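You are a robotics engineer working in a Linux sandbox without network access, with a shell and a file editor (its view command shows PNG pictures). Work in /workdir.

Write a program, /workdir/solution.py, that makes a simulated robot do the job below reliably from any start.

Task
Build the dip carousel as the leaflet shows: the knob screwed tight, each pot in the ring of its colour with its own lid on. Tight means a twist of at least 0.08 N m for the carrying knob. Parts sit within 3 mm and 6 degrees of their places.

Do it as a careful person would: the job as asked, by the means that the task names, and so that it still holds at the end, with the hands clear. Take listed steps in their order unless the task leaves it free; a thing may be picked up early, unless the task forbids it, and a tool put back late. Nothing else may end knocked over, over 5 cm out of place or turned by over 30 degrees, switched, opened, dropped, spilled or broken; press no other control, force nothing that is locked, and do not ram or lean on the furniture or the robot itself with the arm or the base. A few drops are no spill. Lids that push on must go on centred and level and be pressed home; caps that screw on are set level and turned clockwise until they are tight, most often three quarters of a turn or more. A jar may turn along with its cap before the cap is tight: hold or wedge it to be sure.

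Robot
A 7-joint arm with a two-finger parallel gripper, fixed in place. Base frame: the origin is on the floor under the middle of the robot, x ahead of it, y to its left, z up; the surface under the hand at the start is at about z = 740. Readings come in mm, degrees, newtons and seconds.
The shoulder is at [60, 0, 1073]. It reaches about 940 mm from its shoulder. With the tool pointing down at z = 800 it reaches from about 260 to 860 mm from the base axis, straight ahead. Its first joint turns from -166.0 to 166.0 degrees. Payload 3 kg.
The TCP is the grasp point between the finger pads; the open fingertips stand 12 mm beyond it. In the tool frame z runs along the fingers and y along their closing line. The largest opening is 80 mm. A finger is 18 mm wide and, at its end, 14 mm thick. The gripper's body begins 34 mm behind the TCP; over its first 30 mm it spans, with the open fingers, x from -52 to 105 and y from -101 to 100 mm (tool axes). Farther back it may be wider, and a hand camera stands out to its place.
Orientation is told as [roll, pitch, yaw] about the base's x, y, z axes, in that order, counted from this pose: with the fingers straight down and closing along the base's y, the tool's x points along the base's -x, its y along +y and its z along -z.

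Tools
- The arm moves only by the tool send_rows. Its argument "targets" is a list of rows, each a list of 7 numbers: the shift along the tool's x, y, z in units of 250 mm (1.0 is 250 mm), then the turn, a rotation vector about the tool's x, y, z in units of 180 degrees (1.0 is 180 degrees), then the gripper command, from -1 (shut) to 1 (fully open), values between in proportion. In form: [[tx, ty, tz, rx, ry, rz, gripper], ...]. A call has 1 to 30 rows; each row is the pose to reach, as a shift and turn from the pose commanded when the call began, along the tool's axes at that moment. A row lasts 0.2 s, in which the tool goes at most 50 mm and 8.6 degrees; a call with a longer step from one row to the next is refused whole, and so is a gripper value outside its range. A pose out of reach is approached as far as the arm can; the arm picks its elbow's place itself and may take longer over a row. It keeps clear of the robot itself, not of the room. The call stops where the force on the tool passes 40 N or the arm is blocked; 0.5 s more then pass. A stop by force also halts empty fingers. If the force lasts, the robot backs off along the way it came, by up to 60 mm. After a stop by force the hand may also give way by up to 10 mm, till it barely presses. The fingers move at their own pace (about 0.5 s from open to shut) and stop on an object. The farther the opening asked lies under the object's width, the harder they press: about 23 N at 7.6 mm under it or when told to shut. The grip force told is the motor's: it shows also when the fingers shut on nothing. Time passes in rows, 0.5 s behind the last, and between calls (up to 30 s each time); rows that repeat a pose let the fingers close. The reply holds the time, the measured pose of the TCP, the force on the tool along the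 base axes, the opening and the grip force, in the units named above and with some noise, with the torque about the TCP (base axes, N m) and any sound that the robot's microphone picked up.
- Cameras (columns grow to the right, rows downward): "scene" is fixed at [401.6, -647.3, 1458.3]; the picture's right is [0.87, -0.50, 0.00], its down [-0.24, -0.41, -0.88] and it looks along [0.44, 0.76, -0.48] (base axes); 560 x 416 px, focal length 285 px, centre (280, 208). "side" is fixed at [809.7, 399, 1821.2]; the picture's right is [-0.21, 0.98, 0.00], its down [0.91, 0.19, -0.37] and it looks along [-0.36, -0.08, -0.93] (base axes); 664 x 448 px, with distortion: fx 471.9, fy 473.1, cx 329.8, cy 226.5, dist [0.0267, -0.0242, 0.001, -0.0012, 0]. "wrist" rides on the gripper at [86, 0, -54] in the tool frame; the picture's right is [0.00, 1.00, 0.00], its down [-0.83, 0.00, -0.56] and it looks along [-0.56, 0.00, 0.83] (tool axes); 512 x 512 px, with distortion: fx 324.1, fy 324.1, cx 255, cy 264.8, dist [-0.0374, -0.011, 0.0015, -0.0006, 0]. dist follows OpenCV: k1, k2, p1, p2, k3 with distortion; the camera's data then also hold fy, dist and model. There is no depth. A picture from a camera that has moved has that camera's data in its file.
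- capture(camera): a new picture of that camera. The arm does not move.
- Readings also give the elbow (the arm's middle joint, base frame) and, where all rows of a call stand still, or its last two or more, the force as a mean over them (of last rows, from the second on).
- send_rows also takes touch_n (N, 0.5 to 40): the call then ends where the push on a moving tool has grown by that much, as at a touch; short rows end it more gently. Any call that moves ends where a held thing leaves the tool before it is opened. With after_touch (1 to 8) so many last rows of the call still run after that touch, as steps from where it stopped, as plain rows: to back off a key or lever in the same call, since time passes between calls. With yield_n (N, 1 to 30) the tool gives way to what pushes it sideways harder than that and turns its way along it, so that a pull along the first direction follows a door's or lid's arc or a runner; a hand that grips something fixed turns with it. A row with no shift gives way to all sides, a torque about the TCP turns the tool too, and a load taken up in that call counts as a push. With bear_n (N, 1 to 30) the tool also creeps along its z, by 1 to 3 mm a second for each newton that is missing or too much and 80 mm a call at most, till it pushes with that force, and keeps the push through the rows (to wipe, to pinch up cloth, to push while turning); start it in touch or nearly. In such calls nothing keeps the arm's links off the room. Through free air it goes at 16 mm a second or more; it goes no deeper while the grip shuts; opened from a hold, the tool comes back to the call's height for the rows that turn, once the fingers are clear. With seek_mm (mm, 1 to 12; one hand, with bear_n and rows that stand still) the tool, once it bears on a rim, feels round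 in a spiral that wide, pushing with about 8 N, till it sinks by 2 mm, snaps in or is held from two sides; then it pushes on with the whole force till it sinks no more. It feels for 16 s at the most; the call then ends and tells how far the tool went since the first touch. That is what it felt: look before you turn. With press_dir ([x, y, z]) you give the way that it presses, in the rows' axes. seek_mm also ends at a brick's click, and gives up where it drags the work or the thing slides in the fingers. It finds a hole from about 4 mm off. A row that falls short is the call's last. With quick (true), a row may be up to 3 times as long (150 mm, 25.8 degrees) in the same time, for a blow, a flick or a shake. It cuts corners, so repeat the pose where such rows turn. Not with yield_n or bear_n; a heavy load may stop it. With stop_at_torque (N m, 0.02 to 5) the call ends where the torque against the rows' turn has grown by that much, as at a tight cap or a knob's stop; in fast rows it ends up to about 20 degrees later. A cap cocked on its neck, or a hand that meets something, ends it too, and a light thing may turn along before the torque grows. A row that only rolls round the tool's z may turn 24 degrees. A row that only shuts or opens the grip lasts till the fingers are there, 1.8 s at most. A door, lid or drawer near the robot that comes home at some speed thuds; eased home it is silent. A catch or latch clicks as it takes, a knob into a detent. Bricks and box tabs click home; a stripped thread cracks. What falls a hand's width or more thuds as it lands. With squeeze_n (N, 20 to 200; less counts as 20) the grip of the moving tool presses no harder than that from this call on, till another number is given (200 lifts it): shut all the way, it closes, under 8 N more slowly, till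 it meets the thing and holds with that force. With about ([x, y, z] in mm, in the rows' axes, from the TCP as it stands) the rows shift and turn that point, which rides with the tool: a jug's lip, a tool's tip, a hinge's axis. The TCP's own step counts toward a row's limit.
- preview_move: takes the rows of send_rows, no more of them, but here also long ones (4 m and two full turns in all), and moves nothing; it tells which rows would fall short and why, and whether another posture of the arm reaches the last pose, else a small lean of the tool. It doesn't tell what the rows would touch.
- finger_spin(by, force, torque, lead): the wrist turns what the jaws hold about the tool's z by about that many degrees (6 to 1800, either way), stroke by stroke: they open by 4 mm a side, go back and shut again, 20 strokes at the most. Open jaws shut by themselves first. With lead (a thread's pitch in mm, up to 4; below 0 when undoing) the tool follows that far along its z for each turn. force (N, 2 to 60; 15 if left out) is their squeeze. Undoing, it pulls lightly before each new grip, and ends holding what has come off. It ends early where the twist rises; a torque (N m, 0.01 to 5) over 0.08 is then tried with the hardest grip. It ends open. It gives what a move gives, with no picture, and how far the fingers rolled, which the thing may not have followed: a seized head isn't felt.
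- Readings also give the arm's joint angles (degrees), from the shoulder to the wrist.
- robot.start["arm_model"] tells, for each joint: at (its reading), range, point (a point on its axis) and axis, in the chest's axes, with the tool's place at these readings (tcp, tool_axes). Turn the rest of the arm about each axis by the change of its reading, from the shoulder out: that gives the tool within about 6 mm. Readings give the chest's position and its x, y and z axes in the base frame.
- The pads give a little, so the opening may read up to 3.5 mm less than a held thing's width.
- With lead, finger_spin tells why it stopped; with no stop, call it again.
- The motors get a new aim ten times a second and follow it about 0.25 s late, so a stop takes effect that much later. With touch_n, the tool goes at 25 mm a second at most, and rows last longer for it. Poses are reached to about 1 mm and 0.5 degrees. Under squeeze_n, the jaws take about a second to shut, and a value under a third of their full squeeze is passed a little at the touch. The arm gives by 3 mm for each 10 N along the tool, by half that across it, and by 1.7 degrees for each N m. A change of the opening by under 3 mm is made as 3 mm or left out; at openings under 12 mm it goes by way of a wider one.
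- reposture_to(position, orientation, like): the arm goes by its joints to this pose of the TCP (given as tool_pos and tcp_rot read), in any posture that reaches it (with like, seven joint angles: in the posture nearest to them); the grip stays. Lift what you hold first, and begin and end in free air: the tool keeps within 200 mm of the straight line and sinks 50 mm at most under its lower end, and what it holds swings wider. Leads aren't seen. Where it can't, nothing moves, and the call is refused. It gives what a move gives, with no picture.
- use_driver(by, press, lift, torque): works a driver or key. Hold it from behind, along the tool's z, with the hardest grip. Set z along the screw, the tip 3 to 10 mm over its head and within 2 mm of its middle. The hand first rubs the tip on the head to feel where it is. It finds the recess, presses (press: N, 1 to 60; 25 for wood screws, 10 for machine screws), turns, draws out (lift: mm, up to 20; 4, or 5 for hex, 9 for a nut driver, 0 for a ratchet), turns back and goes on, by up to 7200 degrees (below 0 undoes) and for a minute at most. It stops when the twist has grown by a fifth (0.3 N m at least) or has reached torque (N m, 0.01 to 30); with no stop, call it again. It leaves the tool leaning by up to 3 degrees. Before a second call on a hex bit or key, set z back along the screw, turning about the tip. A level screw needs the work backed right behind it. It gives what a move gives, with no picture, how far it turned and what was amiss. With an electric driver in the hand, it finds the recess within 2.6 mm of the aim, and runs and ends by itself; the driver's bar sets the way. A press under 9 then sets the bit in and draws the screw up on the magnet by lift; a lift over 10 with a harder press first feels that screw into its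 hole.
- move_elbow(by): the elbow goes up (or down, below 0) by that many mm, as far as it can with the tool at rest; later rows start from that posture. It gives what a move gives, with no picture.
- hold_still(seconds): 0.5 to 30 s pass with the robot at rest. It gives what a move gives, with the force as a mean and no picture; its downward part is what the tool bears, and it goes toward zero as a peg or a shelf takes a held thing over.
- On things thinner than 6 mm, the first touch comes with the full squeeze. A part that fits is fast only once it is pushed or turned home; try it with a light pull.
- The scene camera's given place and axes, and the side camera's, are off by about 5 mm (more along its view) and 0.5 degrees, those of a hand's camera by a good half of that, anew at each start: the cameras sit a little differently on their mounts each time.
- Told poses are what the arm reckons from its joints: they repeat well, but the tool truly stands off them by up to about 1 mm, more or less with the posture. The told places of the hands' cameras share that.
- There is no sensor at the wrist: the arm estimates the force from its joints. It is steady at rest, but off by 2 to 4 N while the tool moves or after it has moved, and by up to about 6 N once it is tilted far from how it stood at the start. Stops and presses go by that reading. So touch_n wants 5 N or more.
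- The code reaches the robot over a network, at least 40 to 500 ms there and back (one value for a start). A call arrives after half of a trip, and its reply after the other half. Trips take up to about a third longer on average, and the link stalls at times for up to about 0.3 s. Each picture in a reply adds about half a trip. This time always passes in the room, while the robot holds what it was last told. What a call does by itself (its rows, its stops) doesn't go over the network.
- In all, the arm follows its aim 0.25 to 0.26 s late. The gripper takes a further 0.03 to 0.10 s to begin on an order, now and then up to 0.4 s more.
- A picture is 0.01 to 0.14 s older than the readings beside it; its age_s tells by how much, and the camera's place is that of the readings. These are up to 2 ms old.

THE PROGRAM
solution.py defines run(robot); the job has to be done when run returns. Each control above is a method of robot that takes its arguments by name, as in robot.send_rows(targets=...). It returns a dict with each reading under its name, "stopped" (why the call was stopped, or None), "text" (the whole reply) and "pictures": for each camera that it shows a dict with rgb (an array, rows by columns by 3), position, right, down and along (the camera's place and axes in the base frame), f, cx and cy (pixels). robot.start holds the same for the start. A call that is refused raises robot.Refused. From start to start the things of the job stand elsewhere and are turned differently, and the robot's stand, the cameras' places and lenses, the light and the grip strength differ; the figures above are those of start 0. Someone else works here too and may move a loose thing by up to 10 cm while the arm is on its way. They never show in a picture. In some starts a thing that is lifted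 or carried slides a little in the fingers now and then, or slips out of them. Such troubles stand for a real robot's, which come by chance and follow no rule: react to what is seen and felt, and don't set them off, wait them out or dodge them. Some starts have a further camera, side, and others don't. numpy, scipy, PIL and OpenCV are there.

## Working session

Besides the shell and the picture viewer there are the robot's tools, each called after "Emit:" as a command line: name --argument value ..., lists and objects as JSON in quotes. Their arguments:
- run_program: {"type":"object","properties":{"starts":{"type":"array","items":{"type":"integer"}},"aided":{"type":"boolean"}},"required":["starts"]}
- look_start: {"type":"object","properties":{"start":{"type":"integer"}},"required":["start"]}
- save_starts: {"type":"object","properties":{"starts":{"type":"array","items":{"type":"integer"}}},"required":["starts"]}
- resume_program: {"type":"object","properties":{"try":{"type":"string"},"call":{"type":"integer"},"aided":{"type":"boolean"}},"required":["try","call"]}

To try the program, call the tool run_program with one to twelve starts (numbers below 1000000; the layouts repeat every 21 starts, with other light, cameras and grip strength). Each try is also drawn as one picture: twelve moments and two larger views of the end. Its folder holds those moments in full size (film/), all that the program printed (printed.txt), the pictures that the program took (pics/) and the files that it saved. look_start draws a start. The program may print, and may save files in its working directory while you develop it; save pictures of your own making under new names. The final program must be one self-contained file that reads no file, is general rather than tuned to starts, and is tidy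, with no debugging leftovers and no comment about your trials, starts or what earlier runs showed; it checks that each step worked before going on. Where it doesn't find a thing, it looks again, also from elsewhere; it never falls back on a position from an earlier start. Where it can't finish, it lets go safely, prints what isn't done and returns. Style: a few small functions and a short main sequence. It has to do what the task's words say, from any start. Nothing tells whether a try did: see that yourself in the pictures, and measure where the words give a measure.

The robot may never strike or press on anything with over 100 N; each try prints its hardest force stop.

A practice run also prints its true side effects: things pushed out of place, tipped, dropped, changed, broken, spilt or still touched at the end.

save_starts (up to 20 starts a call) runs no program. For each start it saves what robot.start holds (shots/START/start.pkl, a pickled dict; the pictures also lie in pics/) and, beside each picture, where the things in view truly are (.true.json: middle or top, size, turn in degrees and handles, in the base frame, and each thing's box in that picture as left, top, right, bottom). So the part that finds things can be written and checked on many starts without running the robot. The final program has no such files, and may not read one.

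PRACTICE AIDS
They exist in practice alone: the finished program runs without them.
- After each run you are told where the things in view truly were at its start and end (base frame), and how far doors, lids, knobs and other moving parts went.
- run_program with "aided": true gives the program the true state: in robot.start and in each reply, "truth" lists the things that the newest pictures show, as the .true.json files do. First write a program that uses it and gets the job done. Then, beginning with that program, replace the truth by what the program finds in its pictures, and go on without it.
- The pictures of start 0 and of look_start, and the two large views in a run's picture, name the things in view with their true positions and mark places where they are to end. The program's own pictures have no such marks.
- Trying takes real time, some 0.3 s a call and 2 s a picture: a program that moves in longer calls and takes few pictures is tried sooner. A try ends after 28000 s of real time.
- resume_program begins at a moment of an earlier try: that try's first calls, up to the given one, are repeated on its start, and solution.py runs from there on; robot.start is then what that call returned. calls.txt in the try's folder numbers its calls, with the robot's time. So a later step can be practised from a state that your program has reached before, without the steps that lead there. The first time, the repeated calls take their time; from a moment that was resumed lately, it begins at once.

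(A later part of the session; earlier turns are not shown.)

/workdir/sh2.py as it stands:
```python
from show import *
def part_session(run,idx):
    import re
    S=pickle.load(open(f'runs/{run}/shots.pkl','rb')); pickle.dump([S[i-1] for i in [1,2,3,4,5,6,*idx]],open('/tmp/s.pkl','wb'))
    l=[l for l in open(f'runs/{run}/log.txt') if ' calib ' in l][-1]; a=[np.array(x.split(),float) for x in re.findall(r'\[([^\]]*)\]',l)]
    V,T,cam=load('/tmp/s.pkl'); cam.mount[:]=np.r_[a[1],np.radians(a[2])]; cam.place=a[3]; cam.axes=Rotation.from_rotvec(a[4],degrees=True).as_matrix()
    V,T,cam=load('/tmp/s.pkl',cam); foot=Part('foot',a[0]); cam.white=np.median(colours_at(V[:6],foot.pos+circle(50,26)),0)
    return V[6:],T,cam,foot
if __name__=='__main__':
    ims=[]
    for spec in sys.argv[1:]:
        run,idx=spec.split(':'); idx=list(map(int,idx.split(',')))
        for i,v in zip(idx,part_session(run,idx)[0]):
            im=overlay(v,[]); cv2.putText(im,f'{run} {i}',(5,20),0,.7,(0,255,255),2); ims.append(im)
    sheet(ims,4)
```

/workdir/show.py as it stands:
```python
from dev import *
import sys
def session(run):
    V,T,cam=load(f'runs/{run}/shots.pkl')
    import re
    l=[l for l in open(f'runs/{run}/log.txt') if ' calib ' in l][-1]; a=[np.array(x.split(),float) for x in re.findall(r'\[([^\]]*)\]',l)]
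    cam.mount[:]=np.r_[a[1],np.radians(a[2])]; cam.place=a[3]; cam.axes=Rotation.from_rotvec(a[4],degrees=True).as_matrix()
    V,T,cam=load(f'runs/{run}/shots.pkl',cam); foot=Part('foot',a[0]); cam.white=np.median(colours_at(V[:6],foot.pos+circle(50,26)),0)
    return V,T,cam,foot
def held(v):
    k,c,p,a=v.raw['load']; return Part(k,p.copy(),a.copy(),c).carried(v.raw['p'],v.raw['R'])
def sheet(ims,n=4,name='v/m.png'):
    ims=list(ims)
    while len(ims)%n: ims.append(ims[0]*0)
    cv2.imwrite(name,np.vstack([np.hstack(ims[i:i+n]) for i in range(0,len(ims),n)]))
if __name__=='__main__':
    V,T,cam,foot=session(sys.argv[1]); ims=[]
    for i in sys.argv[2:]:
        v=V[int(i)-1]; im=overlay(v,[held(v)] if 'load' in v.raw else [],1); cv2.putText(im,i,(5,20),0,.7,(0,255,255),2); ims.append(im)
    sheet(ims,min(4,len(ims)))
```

```bash
cd /workdir && grep -n "purple pot" runs/025_start84/log.txt | grep -v survey | cut -c1-220 | tail -22; grep -A34 "DROP purple lid" runs/025_start84/log.txt | grep -v "unw\|survey" | cut -c1-250; grep -h "DROP\|found" runs/025_start*/log.txt | awk '/DROP/{print; n=0} /found/{if(n++==0)print}' | cut -c1-150
```

```text
271:#943 p337 t2330 costs purple pot 106.46 False
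272:#943 p337 t2330 pick purple pot yaw-az 54.02 tilt -5 r 551.08
273:#945 p338 t2357 confirm purple pot 0.69 [0.72 0.32 0.00] [0.37 -0.22 0.00]
275:#950 p338 t2366 DROP purple pot [56.17 -284.74 82.40]
276:#950 p338 t2366 PRINT test drop purple pot
279:#957 p340 t2381 inspect purple pot 0.19 [0.17 -0.22 1.81] 0.83 T[702, -50, 764] y86 t90
281:#1003 p362 t2466    found purple pot [701.66 -49.39 763.14] lean 89.80 sup 0.62 ev 233.27 False T[702, -50, 764] y86 t90
282:#1003 p362 t2466    found purple pot [701.65 -49.39 763.15] lean 89.80 sup 0.62 ev 233.09 False T[702, -50, 764] y86 t90
283:#1003 p362 t2466    found purple pot [701.66 -49.39 763.14] lean 89.80 sup 0.62 ev 233.07 False T[702, -50, 764] y86 t90
284:#1003 p362 t2466    found purple pot [701.66 -49.39 763.15] lean 89.81 sup 0.62 ev 232.99 False T[702, -50, 764] y86 t90
285:#1003 p362 t2466 costs purple pot inf True
286:#1003 p362 t2466 pick purple pot yaw-az 0.82 tilt -30 r 631.56
287:#1006 p363 t2498 confirm purple pot 0.43 [3.86 -0.60 0.00] [3.51 0.01 0.00]
290:#1016 p363 t2521 costs purple pot 106.38 False
291:#1016 p363 t2521 pick purple pot yaw-az 43.93 tilt -5 r 675.62
292:#1018 p364 t2548 confirm purple pot 0.39 [0.66 -0.94 0.00] [-0.23 -1.36 0.00]
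294:#1025 p365 t2563    load purple pot still 0.19 moved 0.38 [-0.83 -0.01 -0.93] -1.60 TRUE [-1.84 0.35 -0.23] 180
296:#1027 p365 t2567 down purple pot [0 0] yaw-az -4.53 tilt -6.80 above end 1.63 [2.20 0.30 1.60] q [14.40 37.50 10.70 104.80 -12.90 31.90 13.30] [31.77 5.40] T[670, 279, 812] y146 t180
298:#1034 p367 t2582 inspect purple pot 0.49 [0.83 1.22 0.37] 2.43 T[670, 279, 812] y146 t180
#1368 p484 t3350 DROP purple lid [52.31 -192.59 74.50]
#1368 p484 t3350 PRINT test drop purple lid
#1368 p484 t3350    state [652.50 97.50 829.90] 20.70 [7.10 27.70 4.20 124.70 39.00 13.40 -67.90] T[637, 54, 755] y-104 t0
#1375 p486 t3366 rings 62.66 [0.71 0.58 0.68 0.67 0.69]
#1375 p486 t3366 inspect purple lid 0.32 [-0.81 -1.09 -0.79] 0.23 T[637, 54, 755] y-104 t0
#1375 p486 t3366    twin 0.32 [0.45]
#1422 p508 t3451    found purple lid [636.69 53.95 755.25] lean 0.27 sup 0.58 ev 183.36 False T[637, 54, 755] y-104 t0
#1422 p508 t3451    found purple lid [636.69 53.95 755.26] lean 0.27 sup 0.58 ev 183.30 False T[637, 54, 755] y-104 t0
#1422 p508 t3451    found purple lid [636.69 53.95 755.25] lean 0.28 sup 0.58 ev 183.20 False T[637, 54, 755] y-104 t0
#1422 p508 t3451    found purple lid [636.69 53.95 755.26] lean 0.27 sup 0.58 ev 183.20 False T[637, 54, 755] y-104 t0
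#1422 p508 t3451 costs purple lid 33.56 False
#1422 p508 t3451 pick purple lid yaw-az 74.66 tilt -20 r 579.21
#1425 p509 t3488 confirm purple lid 0.58 [0.51 1.32 0.00] [0.20 1.27 -0.30]
#1428 p509 t3494 grip 13.60 [0.50 -0.17 0.07] q [-6.30 35.40 10.10 119.60 33.70 25.10 -108.60] [28.45 -112.94]
#1432 p510 t3500    load purple lid still 0.40 moved 0.45 [-0.14 0.05 -1.00] -0.52 TRUE [1.27 0.13 -0.03] 0
#1432 p510 t3500    foot [0.96 -2.09 0.00] 0.23 0.02
#1434 p510 t3503 down purple lid [0 0] yaw-az -4.64 tilt -19.90 above end 6.10 [0.70 1.70 4.20] q [41.70 32.70 -15.90 114.10 20.50 15.20 -9.00] [14.31 9.22] T[669, 279, 849] y-165 t1
#1436 p510 t3506 down purple lid [1.80 0] yaw-az -4.63 tilt -19.90 above end 6.20 [2.80 1.00 5.10] q [41.60 33.00 -16.00 113.50 19.90 15.70 -9.00] [14.49 9.17] T[671, 280, 849] y-164 t1
#1438 p510 t3508 down purple lid [-1.80 0] yaw-az -4.66 tilt -19.90 above end 6.00 [2.00 2.40 3.10] q [42.00 32.50 -16.20 114.40 19.80 15.30 -8.30] [14.12 9.28] T[667, 279, 849] y-165 t1
#1440 p510 t3511 down purple lid [3.60 0] yaw-az -4.62 tilt -19.90 above end 6.00 [3.10 2.70 4.50] q [40.90 33.00 -15.20 113.30 20.00 15.40 -8.90] [14.68 9.11] T[672, 281, 849] y-165 t1
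#1442 p510 t3514 down purple lid [-3.60 0] yaw-az -4.67 tilt -19.90 above end 6.10 [3.50 1.30 6.00] q [41.80 32.20 -15.90 114.80 19.40 14.90 -8.10] [13.94 9.34] T[665, 279, 849] y-165 t1
#1444 p510 t3516 down purple lid [0 1.80] yaw-az -4.80 tilt -19.90 above end 6.10 [1.20 1.30 5.50] q [41.50 32.60 -15.60 113.90 19.30 15.50 -8.00] [14.34 9.52] T[668, 281, 849] y-165 t2
#1446 p510 t3519 down purple lid [0 -1.80] yaw-az -4.49 tilt -19.90 above end 5.90 [3.10 0.50 4.90] q [40.50 32.60 -14.90 114.00 19.50 15.10 -8.90] [14.28 8.93] T[670, 278, 849] y-164 t1
#1448 p510 t3521 down purple lid [5.40 0] yaw-az -4.61 tilt -19.90 above end 5.90 [2.00 1.90 5.40] q [40.80 33.30 -15.30 112.80 19.00 15.80 -7.90] [14.87 9.06] T[674, 281, 849] y-165 t2
#1450 p510 t3524 down purple lid [-5.40 0] yaw-az -4.68 tilt -19.90 above end 6.20 [2.20 0.90 4.60] q [41.00 31.80 -15.10 115.40 18.90 14.30 -8.10] [13.75 9.39] T[664, 278, 849] y-165 t1
#1450 p510 t3524 PRINT the purple lid does not go in
#1450 p510 t3524    state [664.70 278.20 863.80] 13.60 [41.00 31.80 -15.10 115.40 18.90 14.30 -8.10] T[664, 278, 849] y-165 t1
#1453 p510 t3532 parked [630.41 48.04 754.70] 0.00 -19.90 [-1.07 -0.97 0.60]
#1460 p512 t3547 rings 64.08 [0.70 0.59 0.69 0.67 0.69]
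#1460 p512 t3547 costs purple lid 49.59 False
#1460 p512 t3547 pick purple lid yaw-az 65.19 tilt -20 r 572.43
#1463 p513 t3568 confirm purple lid 0.57 [-1.30 -0.49 0.00] [0.11 0.54 -0.30]
#1466 p513 t3573 grip 13.50 [-0.01 -0.34 -0.23] q [-10.30 34.40 14.10 123.30 33.70 19.10 -100.80] [23.83 -106.95]
#1470 p514 t3580    load purple lid still 0.46 moved 0.50 [0.04 -0.01 -0.82] -0.26 TRUE [1.37 -0.31 -0.17] 0
#111 p48 t256    found bearing [613.36 400.78 746.67] lean 0.56 sup 0.74 ev 220.56 False T[613, 401, 747] y10 t0
#119 p49 t288 DROP bearing [-35.11 48.41 135.00]
#173 p73 t409    found bearing [623.14 409.50 746.68] lean 0.11 sup 0.75 ev 227.48 False T[623, 410, 747] y48 t180
#202 p78 t496 DROP turntable [16.12 128.16 88.60]
#261 p102 t629    found turntable [713.21 448.87 787.24] lean 19.16 sup 0.67 ev 346.64 False T[713, 449, 787] y122 t19
#343 p131 t862 DROP spacer [68.96 137.08 84.40]
#403 p155 t1002    found spacer [774.79 440.78 764.61] lean 0.55 sup 0.61 ev 156.02 False T[774, 441, 765] y-124 t0
#431 p160 t1084 DROP dish [-150.04 331.75 66.40]
#485 p184 t1208    found dish [513.63 661.64 746.41] lean 0.22 sup 0.74 ev 520.11 False T[513, 662, 747] y78 t0
#513 p189 t1299 DROP knob [-155.38 94.60 75.58]
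#567 p213 t1421    found knob [556.23 351.48 759.24] lean 179.51 sup 0.65 ev 218.24 False T[556, 352, 759] y-85 t180
#633 p221 t1772 DROP red pot [26.36 -138.87 96.60]
#694 p245 t1909    found red pot [747.19 123.58 762.28] lean 1.24 sup 0.63 ev 282.88 False T[747, 124, 762] y-72 t0
#721 p250 t1995 DROP yellow pot [-25.15 -142.22 97.80]
#775 p274 t2116    found yellow pot [680.96 119.58 762.17] lean 0.48 sup 0.74 ev 359.45 False T[681, 120, 762] y131 t0
#802 p279 t2203 DROP green pot [227.55 -259.27 81.79]
#860 p303 t2335    found green pot [946.03 -1.17 762.72] lean 1.61 sup 0.69 ev 276.99 False T[945, -1, 762] y21 t0
#889 p308 t2435 DROP blue pot [81.33 -217.26 81.60]
#945 p332 t2558    found blue pot [776.64 21.55 762.16] lean 0.62 sup 0.67 ev 312.60 False T[776, 22, 762] y25 t0
#972 p337 t2646 DROP purple pot [-11.97 -198.92 82.40]
#1028 p361 t2771    found purple pot [661.70 34.20 762.15] lean 0.87 sup 0.65 ev 298.31 False T[662, 34, 762] y-134 t0
#1054 p366 t2854 DROP red lid [-133.59 -83.78 75.00]
#1112 p390 t2984    found red lid [580.03 167.32 754.79] lean 0.29 sup 0.68 ev 234.67 False T[580, 168, 755] y113 t0
#1138 p395 t3066 DROP yellow lid [-123.76 -31.33 120.10]
#1192 p419 t3182    found yellow lid [564.46 256.01 754.90] lean 0.26 sup 0.73 ev 231.80 False T[564, 256, 755] y22 t0
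#1219 p424 t3273 DROP green lid [-147.48 -136.03 75.50]
#1276 p448 t3396    found green lid [504.35 136.50 755.03] lean 0.20 sup 0.61 ev 198.49 False T[504, 137, 755] y170 t0
#1303 p453 t3475 DROP blue lid [-142.69 -196.54 74.60]
#1357 p477 t3592    found blue lid [526.91 73.30 754.69] lean 0.30 sup 0.67 ev 225.52 False T[527, 74, 755] y41 t0
#1386 p482 t3684 DROP purple lid [-14.20 -121.93 135.40]
#1443 p506 t3804    found purple lid [694.36 135.87 754.82] lean 0.25 sup 0.66 ev 219.80 False T[694, 136, 755] y-9 t0
#56 p24 t112 DROP bearing [-54.41 58.58 112.40]
#109 p48 t220    found bearing [530.13 364.81 746.61] lean 0.86 sup 0.63 ev 156.53 False T[530, 365, 747] y-34 t0
#192 p78 t424 DROP turntable [-66.86 100.58 162.60]
#249 p102 t536    found turntable [527.64 395.11 771.31] lean 9.44 sup 0.67 ev 337.22 False T[527, 395, 770] y77 t10
#273 p107 t619 DROP spacer [-178.59 154.89 85.80]
#329 p131 t730    found spacer [376.22 467.33 765.04] lean 0.15 sup 0.60 ev 149.46 False T[376, 467, 765] y-94 t0
#357 p136 t802 DROP dish [-148.83 395.53 67.70]
#410 p160 t908    found dish [417.78 718.77 746.71] lean 0.52 sup 0.74 ev 517.74 False T[418, 719, 747] y43 t0
#436 p165 t984 DROP knob [-72.70 139.87 75.63]
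#489 p189 t1086    found knob [566.31 429.02 754.94] lean 89.62 sup 0.45 ev 106.93 False T[566, 429, 755] y179 t90
#538 p196 t1371 DROP red pot [-56.59 -208.91 82.20]
#593 p220 t1479    found red pot [545.64 45.47 762.28] lean 0.74 sup 0.63 ev 278.48 False T[546, 45, 762] y-126 t0
#620 p225 t1560 DROP yellow pot [128.49 -248.91 156.70]
#676 p249 t1666    found yellow pot [731.75 5.51 761.95] lean 0.51 sup 0.66 ev 307.34 False T[732, 5, 762] y-166 t0
#706 p254 t1778 DROP green pot [109.23 -86.04 123.90]
#762 p278 t1884    found green pot [733.43 172.14 761.97] lean 2.44 sup 0.45 ev 158.00 False T[733, 172, 762] y92 t0
#793 p283 t2000 DROP blue pot [-64.20 -112.19 97.60]
#846 p307 t2098    found blue pot [542.51 156.65 762.41] lean 0.36 sup 0.52 ev 209.43 False T[543, 157, 762] y-152 t0
#872 p312 t2178 DROP purple pot [19.71 -149.27 103.80]
#925 p336 t2280    found purple pot [630.27 118.32 762.29] lean 0.48 sup 0.47 ev 172.35 False T[630, 118, 762] y-19 t0
#950 p341 t2351 DROP red lid [-13.42 -228.55 74.30]
#1005 p365 t2456    found red lid [569.15 20.31 754.98] lean 0.15 sup 0.66 ev 225.79 False T[569, 20, 755] y15 t0
#1030 p370 t2535 DROP yellow lid [-132.20 -0.54 120.60]
#1085 p394 t2640    found yellow lid [447.29 286.00 755.33] lean 0.38 sup 0.70 ev 242.35 False T[447, 286, 755] y3 t0
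#1111 p399 t2721 DROP green lid [-84.70 -57.94 120.40]
#1164 p423 t2819    found green lid [494.18 198.80 755.20] lean 0.10 sup 0.57 ev 166.02 False T[494, 199, 755] y89 t0
#1190 p428 t2897 DROP blue lid [-138.50 -130.74 74.90]
#1247 p452 t3008    found blue lid [474.50 121.64 755.21] lean 0.26 sup 0.61 ev 196.76 False T[474, 122, 755] y-89 t0
#1273 p457 t3089 DROP purple lid [-127.74 -135.37 74.80]
#1335 p481 t3210    found purple lid [460.55 139.99 755.27] lean 0.12 sup 0.58 ev 184.11 False T[460, 140, 755] y-90 t0
#57 p24 t111 DROP bearing [-20.64 189.46 67.10]
#114 p48 t228    found bearing [564.15 520.07 746.44] lean 1.16 sup 0.67 ev 184.73 False T[564, 520, 747] y87 t0
#142 p53 t318 DROP turntable [-107.77 145.05 79.60]
#198 p77 t429    found turntable [460.52 451.44 774.83] lean 11.66 sup 0.69 ev 350.61 False T[461, 452, 774] y78 t12
#225 p82 t521 DROP spacer [-13.83 114.38 100.30]
#279 p106 t626    found spacer [620.86 431.20 764.54] lean 0.35 sup 0.62 ev 151.85 False T[621, 431, 765] y101 t0
#305 p111 t698 DROP dish [-124.97 231.02 67.10]
#361 p135 t809    found dish [439.70 559.59 746.55] lean 0.10 sup 0.73 ev 514.34 False T[440, 560, 747] y57 t0
#388 p140 t889 DROP knob [-163.73 136.58 76.45]
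#444 p164 t998    found knob [429.15 411.98 753.76] lean 77.18 sup 0.51 ev 143.29 False T[429, 412, 755] y157 t77
#622 p222 t1580 DROP red pot [129.26 -227.49 218.20]
#677 p246 t1686    found red pot [739.19 41.00 762.19] lean 1.37 sup 0.51 ev 201.61 False T[739, 41, 762] y73 t0
#707 p251 t1803 DROP yellow pot [-86.68 -179.87 82.20]
#760 p275 t1905    found yellow pot [518.44 83.38 762.44] lean 0.47 sup 0.73 ev 353.41 False T[519, 83, 762] y110 t0
#787 p280 t1987 DROP green pot [-27.22 -110.54 97.30]
#840 p304 t2090    found green pot [590.87 154.00 762.43] lean 0.94 sup 0.58 ev 240.62 False T[591, 154, 762] y167 t0
#865 p309 t2161 DROP blue pot [-95.90 -252.00 81.40]
#925 p333 t2277    found blue pot [478.32 10.65 762.32] lean 0.18 sup 0.61 ev 266.00 False T[478, 11, 762] y46 t0
#950 p338 t2366 DROP purple pot [56.17 -284.74 82.40]
#1003 p362 t2466    found purple pot [701.66 -49.39 763.14] lean 89.80 sup 0.62 ev 233.27 False T[702, -50, 764] y86 t90
#1041 p368 t2602 DROP red lid [-53.97 -97.67 119.30]
#1096 p392 t2709    found red lid [532.21 172.42 754.87] lean 0.31 sup 0.63 ev 198.43 False T[532, 173, 755] y75 t0
#1122 p397 t2792 DROP yellow lid [42.57 -184.72 74.90]
#1180 p421 t2901    found yellow lid [647.86 48.78 754.84] lean 0.36 sup 0.71 ev 248.27 False T[648, 49, 755] y150 t0
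#1206 p426 t2980 DROP green lid [-172.21 -148.69 74.10]
#1261 p450 t3083    found green lid [421.13 134.71 755.12] lean 0.17 sup 0.59 ev 187.02 False T[421, 135, 755] y93 t0
#1288 p455 t3161 DROP blue lid [-71.88 126.73 133.70]
#1343 p479 t3267    found blue lid [520.85 423.49 755.06] lean 0.22 sup 0.64 ev 178.00 False T[521, 424, 755] y-19 t0
#1368 p484 t3350 DROP purple lid [52.31 -192.59 74.50]
#1422 p508 t3451    found purple lid [636.69 53.95 755.25] lean 0.27 sup 0.58 ev 183.36 False T[637, 54, 755] y-104 t0
```

```bash
cd /workdir && sed -n 285,298p runs/025_start84/log.txt | cut -c1-200; python sh2.py 025_start84:359,360,361,362,363,364,365,367
```

```text
#1003 p362 t2466 costs purple pot inf True
#1003 p362 t2466 pick purple pot yaw-az 0.82 tilt -30 r 631.56
#1006 p363 t2498 confirm purple pot 0.43 [3.86 -0.60 0.00] [3.51 0.01 0.00]
#1009 p363 t2503 grip 47.70 [-0.13 -0.28 -0.16] q [-8.60 42.60 6.20 121.90 11.40 -14.70 -13.90] [14.51 -3.57]
#1014 p363 t2519 parked [437.10 560.58 762.00] 0.00 59.90 [0.42 0.10 -3.42]
#1016 p363 t2521 costs purple pot 106.38 False
#1016 p363 t2521 pick purple pot yaw-az 43.93 tilt -5 r 675.62
#1018 p364 t2548 confirm purple pot 0.39 [0.66 -0.94 0.00] [-0.23 -1.36 0.00]
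#1021 p364 t2553 grip 47.30 [0.13 0.06 -0.10] q [29.50 49.50 28.10 98.00 -29.30 36.40 -28.00] [33.10 -49.55]
#1025 p365 t2563    load purple pot still 0.19 moved 0.38 [-0.83 -0.01 -0.93] -1.60 TRUE [-1.84 0.35 -0.23] 180
#1025 p365 t2563    foot [1.18 -1.59 0.00] 0.32 0.02
#1027 p365 t2567 down purple pot [0 0] yaw-az -4.53 tilt -6.80 above end 1.63 [2.20 0.30 1.60] q [14.40 37.50 10.70 104.80 -12.90 31.90 13.30] [31.77 5.40] T[670, 279, 812] y146 t180
#1034 p367 t2582 rings 62.92 [0.70 0.57 0.69 0.67 0.67]
#1034 p367 t2582 inspect purple pot 0.49 [0.83 1.22 0.37] 2.43 T[670, 279, 812] y146 t180
```

View /workdir/v/m.png

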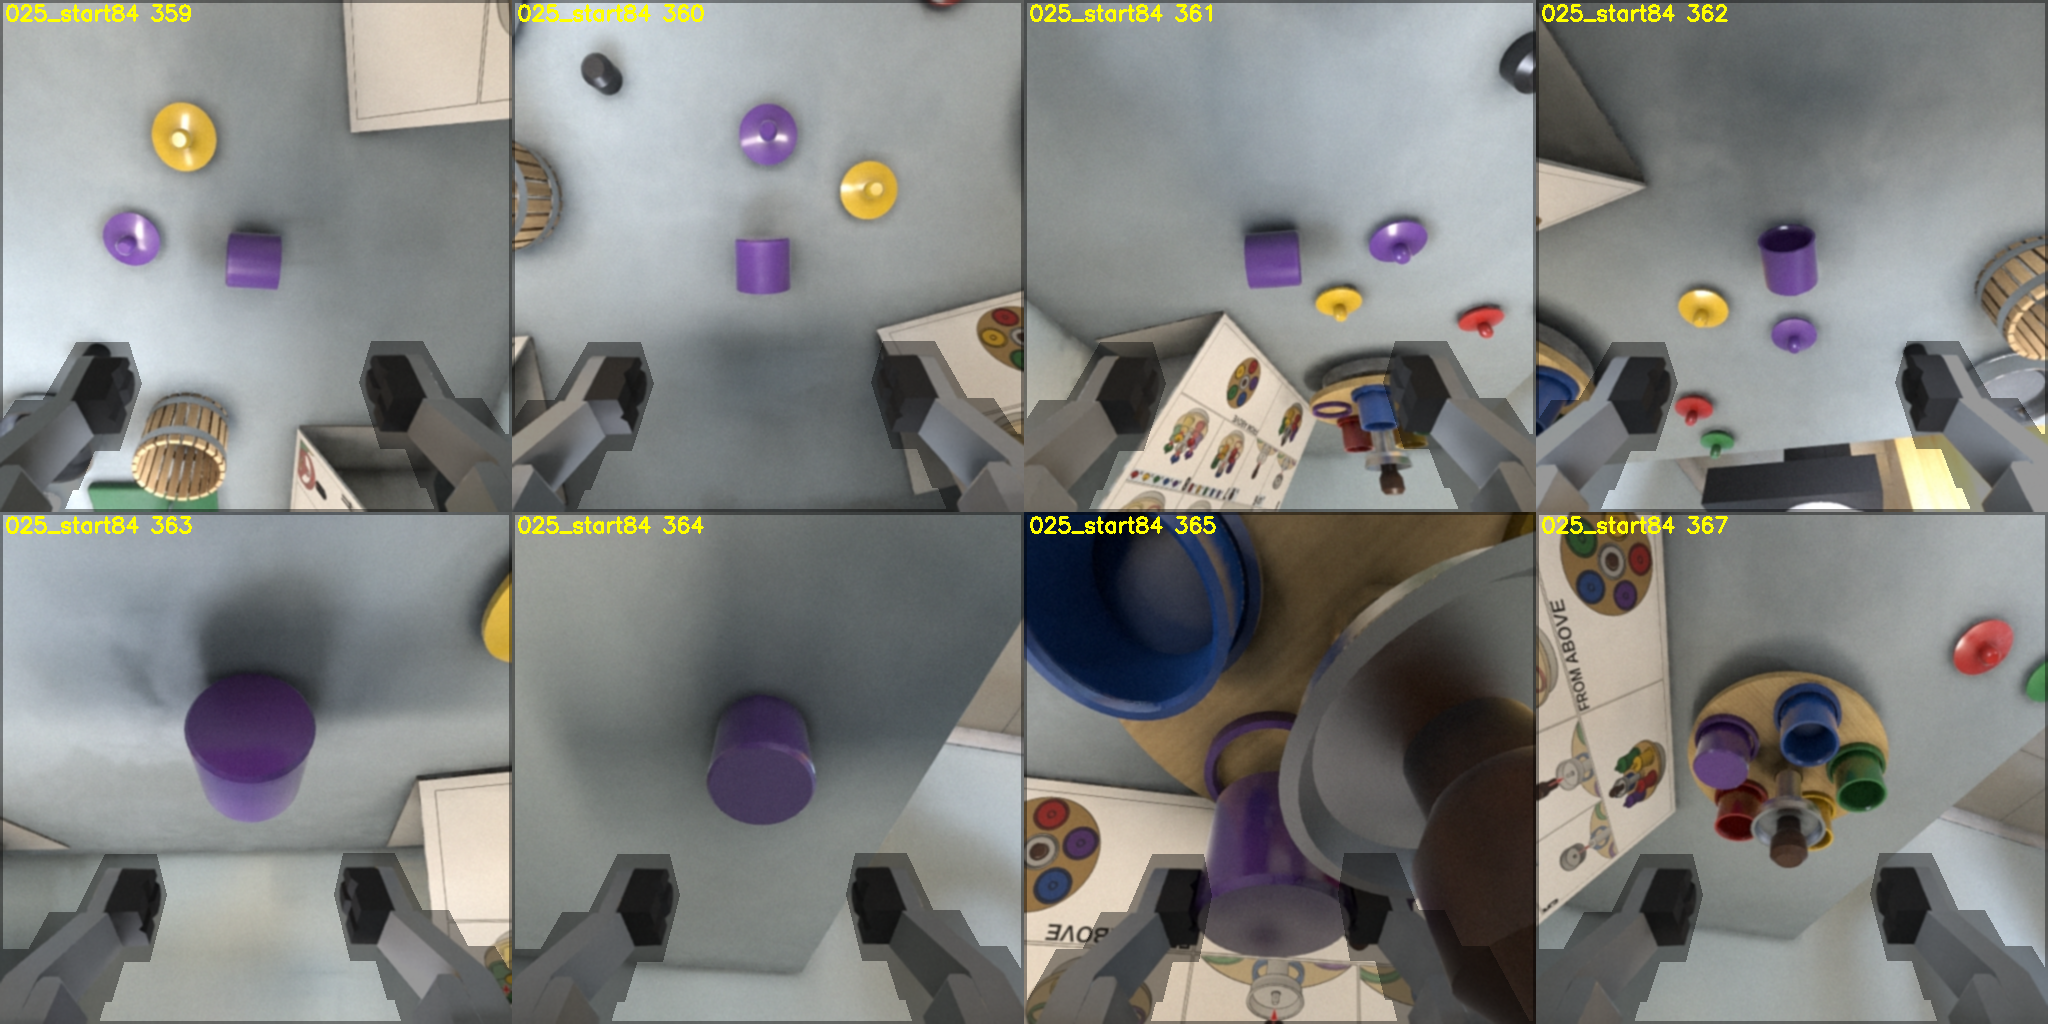

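```bash
cd /workdir && wc -l src/*.py && cat src/10_head.py src/20_arm.py src/30_parts.py
```

```text
   54 src/10_head.py
  160 src/20_arm.py
  196 src/30_parts.py
  361 src/40_vision.py
   63 src/50_room.py
  228 src/55_plan.py
  548 src/60_job.py
 1610 total
"""Builds the dip carousel: bearing, turntable, spacer, dish and knob on the rod, then pots and lids.

Lengths are in mm and angles in degrees. Everything is found with the wrist camera, by fitting
the parts' outlines to the edges in its pictures.
"""
from contextlib import suppress
from dataclasses import dataclass, field, replace
from functools import lru_cache
from itertools import combinations_with_replacement, cycle, product

import cv2
import numpy as np
from scipy import ndimage
from scipy.optimize import linear_sum_assignment
from scipy.spatial.transform import Rotation

TABLE = 740.0
LOOKOUT = 1060.0   # the height from which the table is surveyed
UP = np.array([0.0, 0.0, 1.0])


class Setback(Exception):
    """A step did not work out; it may be tried again."""


def turn(axes, degrees):
    return Rotation.from_euler(axes, degrees, degrees=True).as_matrix()


def unit(v):
    return v / np.maximum(np.linalg.norm(v, axis=-1, keepdims=True), 1e-9)


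def heading(degrees):
    return np.array([np.cos(np.radians(degrees)), np.sin(np.radians(degrees)), 0.0])


def bearing_of(v):
    return np.degrees(np.arctan2(v[1], v[0]))


def wrap(degrees, middle=0.0):
    return (degrees - middle + 180) % 360 - 180 + middle


def at_height(point, z):
    return np.array([point[0], point[1], z], float)


def circle(radius, z=0.0):
    angle = np.radians(np.arange(0, 360, 5))
    return np.stack([radius * np.cos(angle), radius * np.sin(angle), 0 * angle + z], 1)


# ---------------------------------------------------------------- the arm

SHOULDER = np.array([60.0, 0.0, 1073.0])
UPPER_ARM, FOREARM, WRIST_BACK, WRIST_ASIDE = 326.6, 392.8, 207.0, 88.0
SHORTEST, LONGEST = 222.0, 714.0   # from the shoulder to the wrist
TOOL_DOWN = np.diag([-1.0, 1.0, -1.0])


def azimuth(point):
    return bearing_of(point - SHOULDER)


def radius_of(point):
    return np.linalg.norm((point - SHOULDER)[:2])


def polar(radius, angle, z):
    return at_height(SHOULDER + radius * heading(angle), z)


@lru_cache(maxsize=4096)
def tool_axes(yaw, tilt):
    return turn("yz", [tilt, yaw]) @ TOOL_DOWN


@dataclass(frozen=True)
class Pose:
    """A pose of the tool with level jaws; a positive tilt raises the camera's side."""
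    pos: np.ndarray
    yaw: float
    tilt: float

    @property
    def axes(self):
        return tool_axes(self.yaw, self.tilt)

    def at(self, z):
        return replace(self, pos=at_height(self.pos, z))

    def raised(self, dz):
        return self.at(self.pos[2] + dz)

    def holding(self, part):
        """The part in the frame of the tool in this pose."""
        return part.seen_from(self.pos, self.axes)

    def posture(self):
        """Estimate, with the elbow up: the wrist's centre, the forearm's direction, the stretch, joints 6 and 7."""
        along = self.axes[:, 2]
        hub = self.pos - WRIST_BACK * along
        forearm, spans = unit(hub - SHOULDER), []
        for _ in range(3):
            aside = -unit(forearm - (forearm @ along) * along)
            wrist = hub + WRIST_ASIDE * aside
            span = np.linalg.norm(wrist - SHOULDER)
            spans.append(span)
            bend = np.arccos(min((FOREARM**2 + span**2 - UPPER_ARM**2) / (2 * FOREARM * span), 1))
            pitch = np.arcsin((wrist[2] - SHOULDER[2]) / span) - bend - np.radians(12.1)
            forearm = np.cos(pitch) * heading(azimuth(wrist)) + np.sin(pitch) * UP
        joint6 = np.degrees(np.arccos(forearm @ along)) * np.sign(aside @ (SHOULDER - hub))
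        return wrist, forearm, spans[0], joint6, wrap(-bearing_of(aside @ self.axes), -45)

    def within_reach(self):
        """The pose, shifted towards or away from the shoulder as far as the arm's length demands."""
        pose, out = self, heading(azimuth(self.pos))
        while pose.posture()[2] > LONGEST:
            pose = replace(pose, pos=pose.pos - 2 * out)
        while pose.posture()[2] < SHORTEST:
            pose = replace(pose, pos=pose.pos + 2 * out)
        return pose

    def unwound(self):
        """The same pose, its yaw counted so that turning to it keeps joint 7 in its range."""
        return replace(self, yaw=wrap(self.yaw, azimuth(self.pos) - self.posture()[4]))


def sweep(start, goal, step=30.0):
    """Poses from start to goal, in an arc round the shoulder."""
    far = max(abs(wrap(goal.yaw - start.yaw)), abs(goal.tilt - start.tilt)) > 12 or \
        np.linalg.norm((goal.pos - start.pos)[:2]) > 50
    goal = goal.unwound() if far else replace(goal, yaw=wrap(goal.yaw, start.yaw))
    ends = np.array([[radius_of(p.pos), azimuth(p.pos), p.pos[2], p.yaw, p.tilt] for p in (start, goal)])
    change = ends[1] - ends[0]
    length = np.linalg.norm([change[0], np.radians(change[1]) * ends[:, 0].max(), change[2]])
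    count = int(max(length / step, np.hypot(*change[3:]) / 6)) + 1
    poses = [Pose(polar(*row[:3]), *row[3:]) for row in np.linspace(*ends, count + 1)[1:]]
    return [pose.within_reach() for pose in poses] if far or length > 60 else poses


class Arm:
    """Moves the tool through poses given in the base frame."""

    def __init__(self, robot):
        self.robot = robot
        self.opening = 80.0
        self.note(robot.start)

    def note(self, reply, aim=None):
        """Takes in a reply. The commanded pose is the last aim, drawn towards the measured pose."""
        self.reply = reply
        self.pos = np.array(reply["tool_pos"], float)
        self.axes = turn("xyz", reply["tcp_rot"]) @ TOOL_DOWN
        self.width = reply["width"]
        pos, self.aim_axes = self.pos, self.axes
        if aim is not None and not reply["stopped"]:
            miss = Rotation.from_matrix(aim.axes.T @ self.axes).as_rotvec()
            if np.linalg.norm(self.pos - aim.pos) < 2.5 and np.linalg.norm(miss) < 0.025:
                pos = aim.pos + 0.3 * (self.pos - aim.pos)
                self.aim_axes = aim.axes @ Rotation.from_rotvec(0.3 * miss).as_matrix()
        yaw = wrap(bearing_of(self.aim_axes[:, 1]) - 90, azimuth(pos) - reply["joint angles"][6])
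        self.pose = Pose(pos, yaw, np.degrees(np.arctan2(self.aim_axes[2, 0], -self.aim_axes[2, 2])))

    def follow(self, poses, **options):
        """Runs through the poses, one row each. Returns False where the arm was stopped or fell short."""
        for first in range(0, len(poses), 24):
            batch = poses[first:first + 24]
            rows = np.array([[*(self.aim_axes.T @ (pose.pos - self.pose.pos) / 250),
                              *(Rotation.from_matrix(self.aim_axes.T @ pose.axes).as_rotvec() / np.pi)] for pose in batch])
            pieces = int(max(np.linalg.norm(rows[0, :3]) / 0.18, np.linalg.norm(rows[0, 3:]) / 0.045)) + 1
            rows = np.r_[np.linspace(0 * rows[0], rows[0], pieces + 1)[1:-1], rows]
            targets = [[*row, self.opening / 40 - 1] for row in rows.tolist()]
            self.note(self.robot.send_rows(targets=targets, **options), batch[-1])
            skew = Rotation.from_matrix(self.axes.T @ batch[-1].axes).magnitude()
            if self.reply["stopped"] or np.linalg.norm(self.pos - batch[-1].pos) > 6 or skew > 0.05:
                return False
        return True

    def move(self, *goals, step=30.0):
        poses = [self.pose]
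        for goal in goals:
            poses += sweep(poses[-1], goal, step)
        if not self.follow(poses[1:] + poses[-1:]):
            raise Setback(f"the arm did not get to its pose ({self.reply['stopped'] or 'out of reach'})")

    def feel(self, goal, force, step=4.0, **options):
        """Moves slowly towards the goal. Returns True where the tool met something on the way."""
        return not self.follow(sweep(self.pose, goal, step), touch_n=force, **options)

    def jaws(self, opening):
        self.opening = float(np.clip(opening, 0, 80))
        self.follow([self.pose] * 2)

    def rise(self, z):
        if self.pos[2] < z - 2:
            self.move(self.pose.at(z))

    def unwind(self):
        """Brings the arm back to its usual posture, high above the table, where it has twisted itself."""
        joints = self.reply["joint angles"]
        if abs(joints[2]) > 45 or abs(joints[4]) > 100:
            with suppress(Setback):
                self.rise(LOOKOUT + 40)
            angle = azimuth(self.pos)
            dbg("unwind", joints, self.pos)  #dbg
            self.note(self.robot.reposture_to(position=polar(450, angle, LOOKOUT + 40).tolist(),
                                              orientation=[0, 0, wrap(angle + 45)],
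                                              like=[angle, -10, 0, 135, 0, 55, -45]))
            dbg("unwound", self.reply["joint angles"], self.pos)  #dbg


# ---------------------------------------------------------------- the parts


@dataclass(frozen=True)
class Shape:
    """A solid of revolution. Heights count from its underside, along its axis."""
    profile: tuple        # corners (radius, height) of its cross-section
    rims: tuple           # the corners that show as edges in a picture
    drums: tuple          # cylinders (radius, from, to) that enclose it
    stances: dict         # the leans in which it can rest, and for each the height at which the jaws take it
    steady: float = 8.0   # the largest lean from which it settles upright

    @property
    def radius(self):
        return max(r for r, _ in self.profile)

    @property
    def height(self):
        return max(z for _, z in self.profile)


SHAPES = {
    "foot": Shape(((0, 0), (80, 0), (80, 23), (77, 26), (4, 26), (4, 131), (2.8, 132), (0, 132)),
                  (1, 2, 3, 4, 5), ((80, 0, 26), (4, 26, 132)), {}),
    "bearing": Shape(((5, 0), (21.9, 0), (21.9, 14), (5, 14)),
                     (0, 1, 2, 3), ((22, 0, 14),), {0: 14, 90: 7}, 45),
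    "turntable": Shape(((5, 0), (103.7, 0), (103.7, 9), (14.9, 9), (14.9, 26), (5, 26)),
                       (1, 2, 3, 4, 5), ((104, 0, 9), (15, 9, 26)), {0: 23}),
    "ring": Shape(((26.5, 0), (30.3, 0), (30.3, 8), (26.5, 8)),
                  (0, 1, 2, 3), ((30.5, 0, 8),), {0: 14}),
    "spacer": Shape(((5, 0), (12.9, 0), (12.9, 50), (5, 50)),
                    (0, 1, 2, 3), ((13, 0, 50),), {0: 42, 90: 38}),
    "dish": Shape(((5, 0), (29.9, 0), (32.9, 14), (29.8, 14), (27, 4.6), (5, 4.6)),
                  (0, 1, 2, 3, 4, 5), ((33, 0, 14),), {0: 14, 180: 7}, 98),
    "knob": Shape(((4.8, 0), (10.8, 0), (10.8, 13.2), (16, 20.9), (16, 34.1), (11.1, 39.1), (0, 39.1), (0, 16),
                   (4.8, 16)), (0, 1, 2, 3, 4, 5), ((11, 0, 13), (16, 13, 39)), {0: 29, 90: 29, 180: 25}),
    "pot": Shape(((0, 0), (24, 0), (24, 44), (21.6, 44), (21.6, 3), (0, 3)),
                 (1, 2, 3), ((24, 0, 44),), {0: 40, 90: 32, 180: 8}, 15),
    "lid": Shape(((0, 0), (20, 0), (20, 6), (25, 6), (25, 9.2), (7, 14.7), (7, 26.8), (5, 29.4), (0, 29.4)),
                 (1, 3, 4, 5, 7), ((25, 0, 13.5), (7, 13.5, 29.4)), {0: 28, 136: 7.5}, 65),
}
COLOURS = ("red", "yellow", "green", "blue", "purple")
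HUES = {"red": 0, "brown": 19, "yellow": 50, "green": 135, "blue": 219, "purple": 264}
FINISHES = {"turntable": ("yellow",), "knob": ("brown",), "pot": COLOURS, "lid": COLOURS}   # the others are grey
RING_CIRCLE = 70.0
STACK = ("bearing", "turntable", "spacer", "dish", "knob")
ORDER = (*STACK, *(f"{colour} {kind}" for kind in ("pot", "lid") for colour in COLOURS))
SEAT_HEIGHTS = {"bearing": 26, "turntable": 40, "spacer": 66, "dish": 116, "knob": 129, "pot": 49.5, "lid": 87.5}
STANCES = [(kind, 0) for kind in SEAT_HEIGHTS] + [("knob", 90)]   # how the parts lie ready for use
ROD_TOP = TABLE + 132
MOUTHS = {"pot": TABLE + 57, "lid": TABLE + 93}   # where these enter their seats; all others enter at the rod's top
TIGHT_KNOB, PITCH = TABLE + 122, 1.25


@dataclass
class Part:
    kind: str
    pos: np.ndarray                                          # the middle of its underside
    frame: np.ndarray = field(default_factory=np.eye(3).copy)
    colour: str = ""
    rings: tuple = ()                                        # a turntable's rings, in its own frame
    support: float = 0.0                                     # the share of its outline that the pictures show
    evidence: float = 0.0                                    # how much more of it they show than chance would

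    @property
    def name(self):
        return f"{self.colour} {self.kind}".strip()

    @property
    def shape(self):
        return SHAPES[self.kind]

    @property
    def merit(self):
        return self.support * self.evidence

    @property
    def axis(self):
        return self.frame[:, 2]

    @property
    def centre(self):
        return self.pos + self.axis * self.shape.height / 2

    @property
    def lean(self):
        return np.degrees(np.arccos(np.clip(self.axis[2], -1, 1)))

    @property
    def stance(self):
        return min(self.shape.stances, key=lambda lean: abs(lean - self.lean))

    @property
    def bottom(self):
        level = np.linalg.norm(self.axis[:2])
        return self.pos[2] + min(z * self.axis[2] - r * level for r, z in self.shape.profile)

    def carried(self, pos, axes):
        """The part in the base frame, where it is given in a frame at pos with these axes."""
        return replace(self, pos=pos + axes @ self.pos, frame=axes @ self.frame)

    def seen_from(self, pos, axes):
        """The part in a frame at pos with these axes."""
        return replace(self, pos=(self.pos - pos) @ axes, frame=axes.T @ self.frame)

    def turned(self, rotation, centre):
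        """The part, turned by a rotation vector and with its middle at centre."""
        frame = Rotation.from_rotvec(rotation).as_matrix() @ self.frame
        return replace(self, pos=centre - frame[:, 2] * self.shape.height / 2, frame=frame)

    def resting(self, spot, level):
        """The part, turned as it is, over that spot on a level surface."""
        return replace(self, pos=self.pos + at_height(spot - self.centre, level - self.bottom))

    def settled(self):
        """The part in the stance that it takes when it is let go; None where that is left to chance."""
        lean = 0 if self.lean <= self.shape.steady else self.stance
        if abs(self.lean - lean) > (10 if lean else self.shape.steady):
            return None
        return replace(self, frame=turn("yz", [lean, bearing_of(self.axis)]), rings=()).resting(self.centre, TABLE)

    def overlaps(self, other):
        apart = np.abs(self.centre - other.centre)
        return (np.linalg.norm(apart[:2]) < 0.8 * (self.shape.radius + other.shape.radius)
                and self.columns()[0, 3] < other.columns()[0, 4] - 2)

    def columns(self):
        """Upright cylinders (x, y, radius, bottom, top) that enclose the part."""
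        level, rise = np.linalg.norm(self.axis[:2]), abs(self.axis[2])
        rows = []
        for radius, low, high in self.shape.drums:
            half = (high - low) / 2
            x, y, z = self.pos + self.axis * (low + half)
            wide = min(np.hypot(radius, half), radius + half * level)
            tall = half * rise + radius * level
            rows.append((x, y, wide, z - tall, z + tall))
        if self.kind == "turntable":
            rows.append((*self.pos[:2], RING_CIRCLE + 30.5, self.pos[2], self.pos[2] + 17))
        return np.array(rows)


def part_named(name):
    colour, _, kind = name.rpartition(" ")
    return Part(kind, np.zeros(3), colour=colour)


def columns_of(parts):
    return np.concatenate([part.columns() for part in parts] + [np.zeros((0, 5))])


def in_solid(profile, radius, z):
    inside = np.zeros(radius.shape, bool)
    for (r0, z0), (r1, z1) in zip(profile, profile[1:] + profile[:1]):
        if z0 != z1:
            inside ^= ((z0 > z) != (z1 > z)) & (radius < r0 + (z - z0) * (r1 - r0) / (z1 - z0))
    return inside


def outline(part, eye):
    """Points and tangents of the part's rims and flanks, as far as they can be seen from the eye."""
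    profile, frame = part.shape.profile, part.frame
    eye = (eye - part.pos) @ frame
    points, tangents = [], []
    for radius, z in (profile[i] for i in part.shape.rims):
        angle = np.linspace(0, 2 * np.pi, int(np.clip(2.5 * radius, 14, 90)), endpoint=False)
        points.append(np.stack([radius * np.cos(angle), radius * np.sin(angle), 0 * angle + z], 1))
        tangents.append(np.stack([-np.sin(angle), np.cos(angle), 0 * angle], 1))
    for (r0, z0), (r1, z1) in zip(profile, profile[1:]):
        if z1 - z0 < 4:
            continue
        cosine = (r0 + (r1 - r0) / (z1 - z0) * (eye[2] - z0)) / max(np.linalg.norm(eye[:2]), 1e-6)
        for side in (-1, 1) if abs(cosine) < 0.8 else ():
            out = heading(bearing_of(eye) + side * np.degrees(np.arccos(cosine)))
            count = int((z1 - z0) / 3)
            edge = out * (r1 - r0) + UP * (z1 - z0)
            points.append(out * r0 + UP * z0 + (np.arange(count)[:, None] + 0.5) / count * edge)
            tangents.append(np.tile(unit(edge), (count, 1)))
    points, tangents = np.concatenate(points), np.concatenate(tangents)
    rays = points[:, None] + unit(eye - points)[:, None] * np.geomspace(0.8, 100, 24)[:, None]
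    seen = ~in_solid(profile, np.hypot(rays[..., 0], rays[..., 1]) + 0.1, rays[..., 2]).any(1)
    pieces = [(points[seen], tangents[seen])] + [outline(ring, eye) for ring in part.rings]
    points, tangents = map(np.concatenate, zip(*pieces))
    return points @ frame.T + part.pos, tangents @ frame.T


def hidden(points, eye, columns):
    """Which points have one of the upright cylinders between them and the eye."""
    rise = np.maximum(eye[2] - points[:, 2:], 1e-6)
    first = np.clip((columns[:, 3] - points[:, 2:]) / rise, 0, 1)
    last = np.clip((columns[:, 4] - 1 - points[:, 2:]) / rise, 0, 1)
    way = (eye - points)[:, None, :2]
    gap = columns[:, :2] - points[:, None, :2]
    nearest = np.clip((gap * way).sum(2) / np.maximum((way * way).sum(2), 1e-6), first, last)
    return ((np.linalg.norm(gap - nearest[..., None] * way, axis=2) < columns[:, 2]) & (last > first)).any(1)
```

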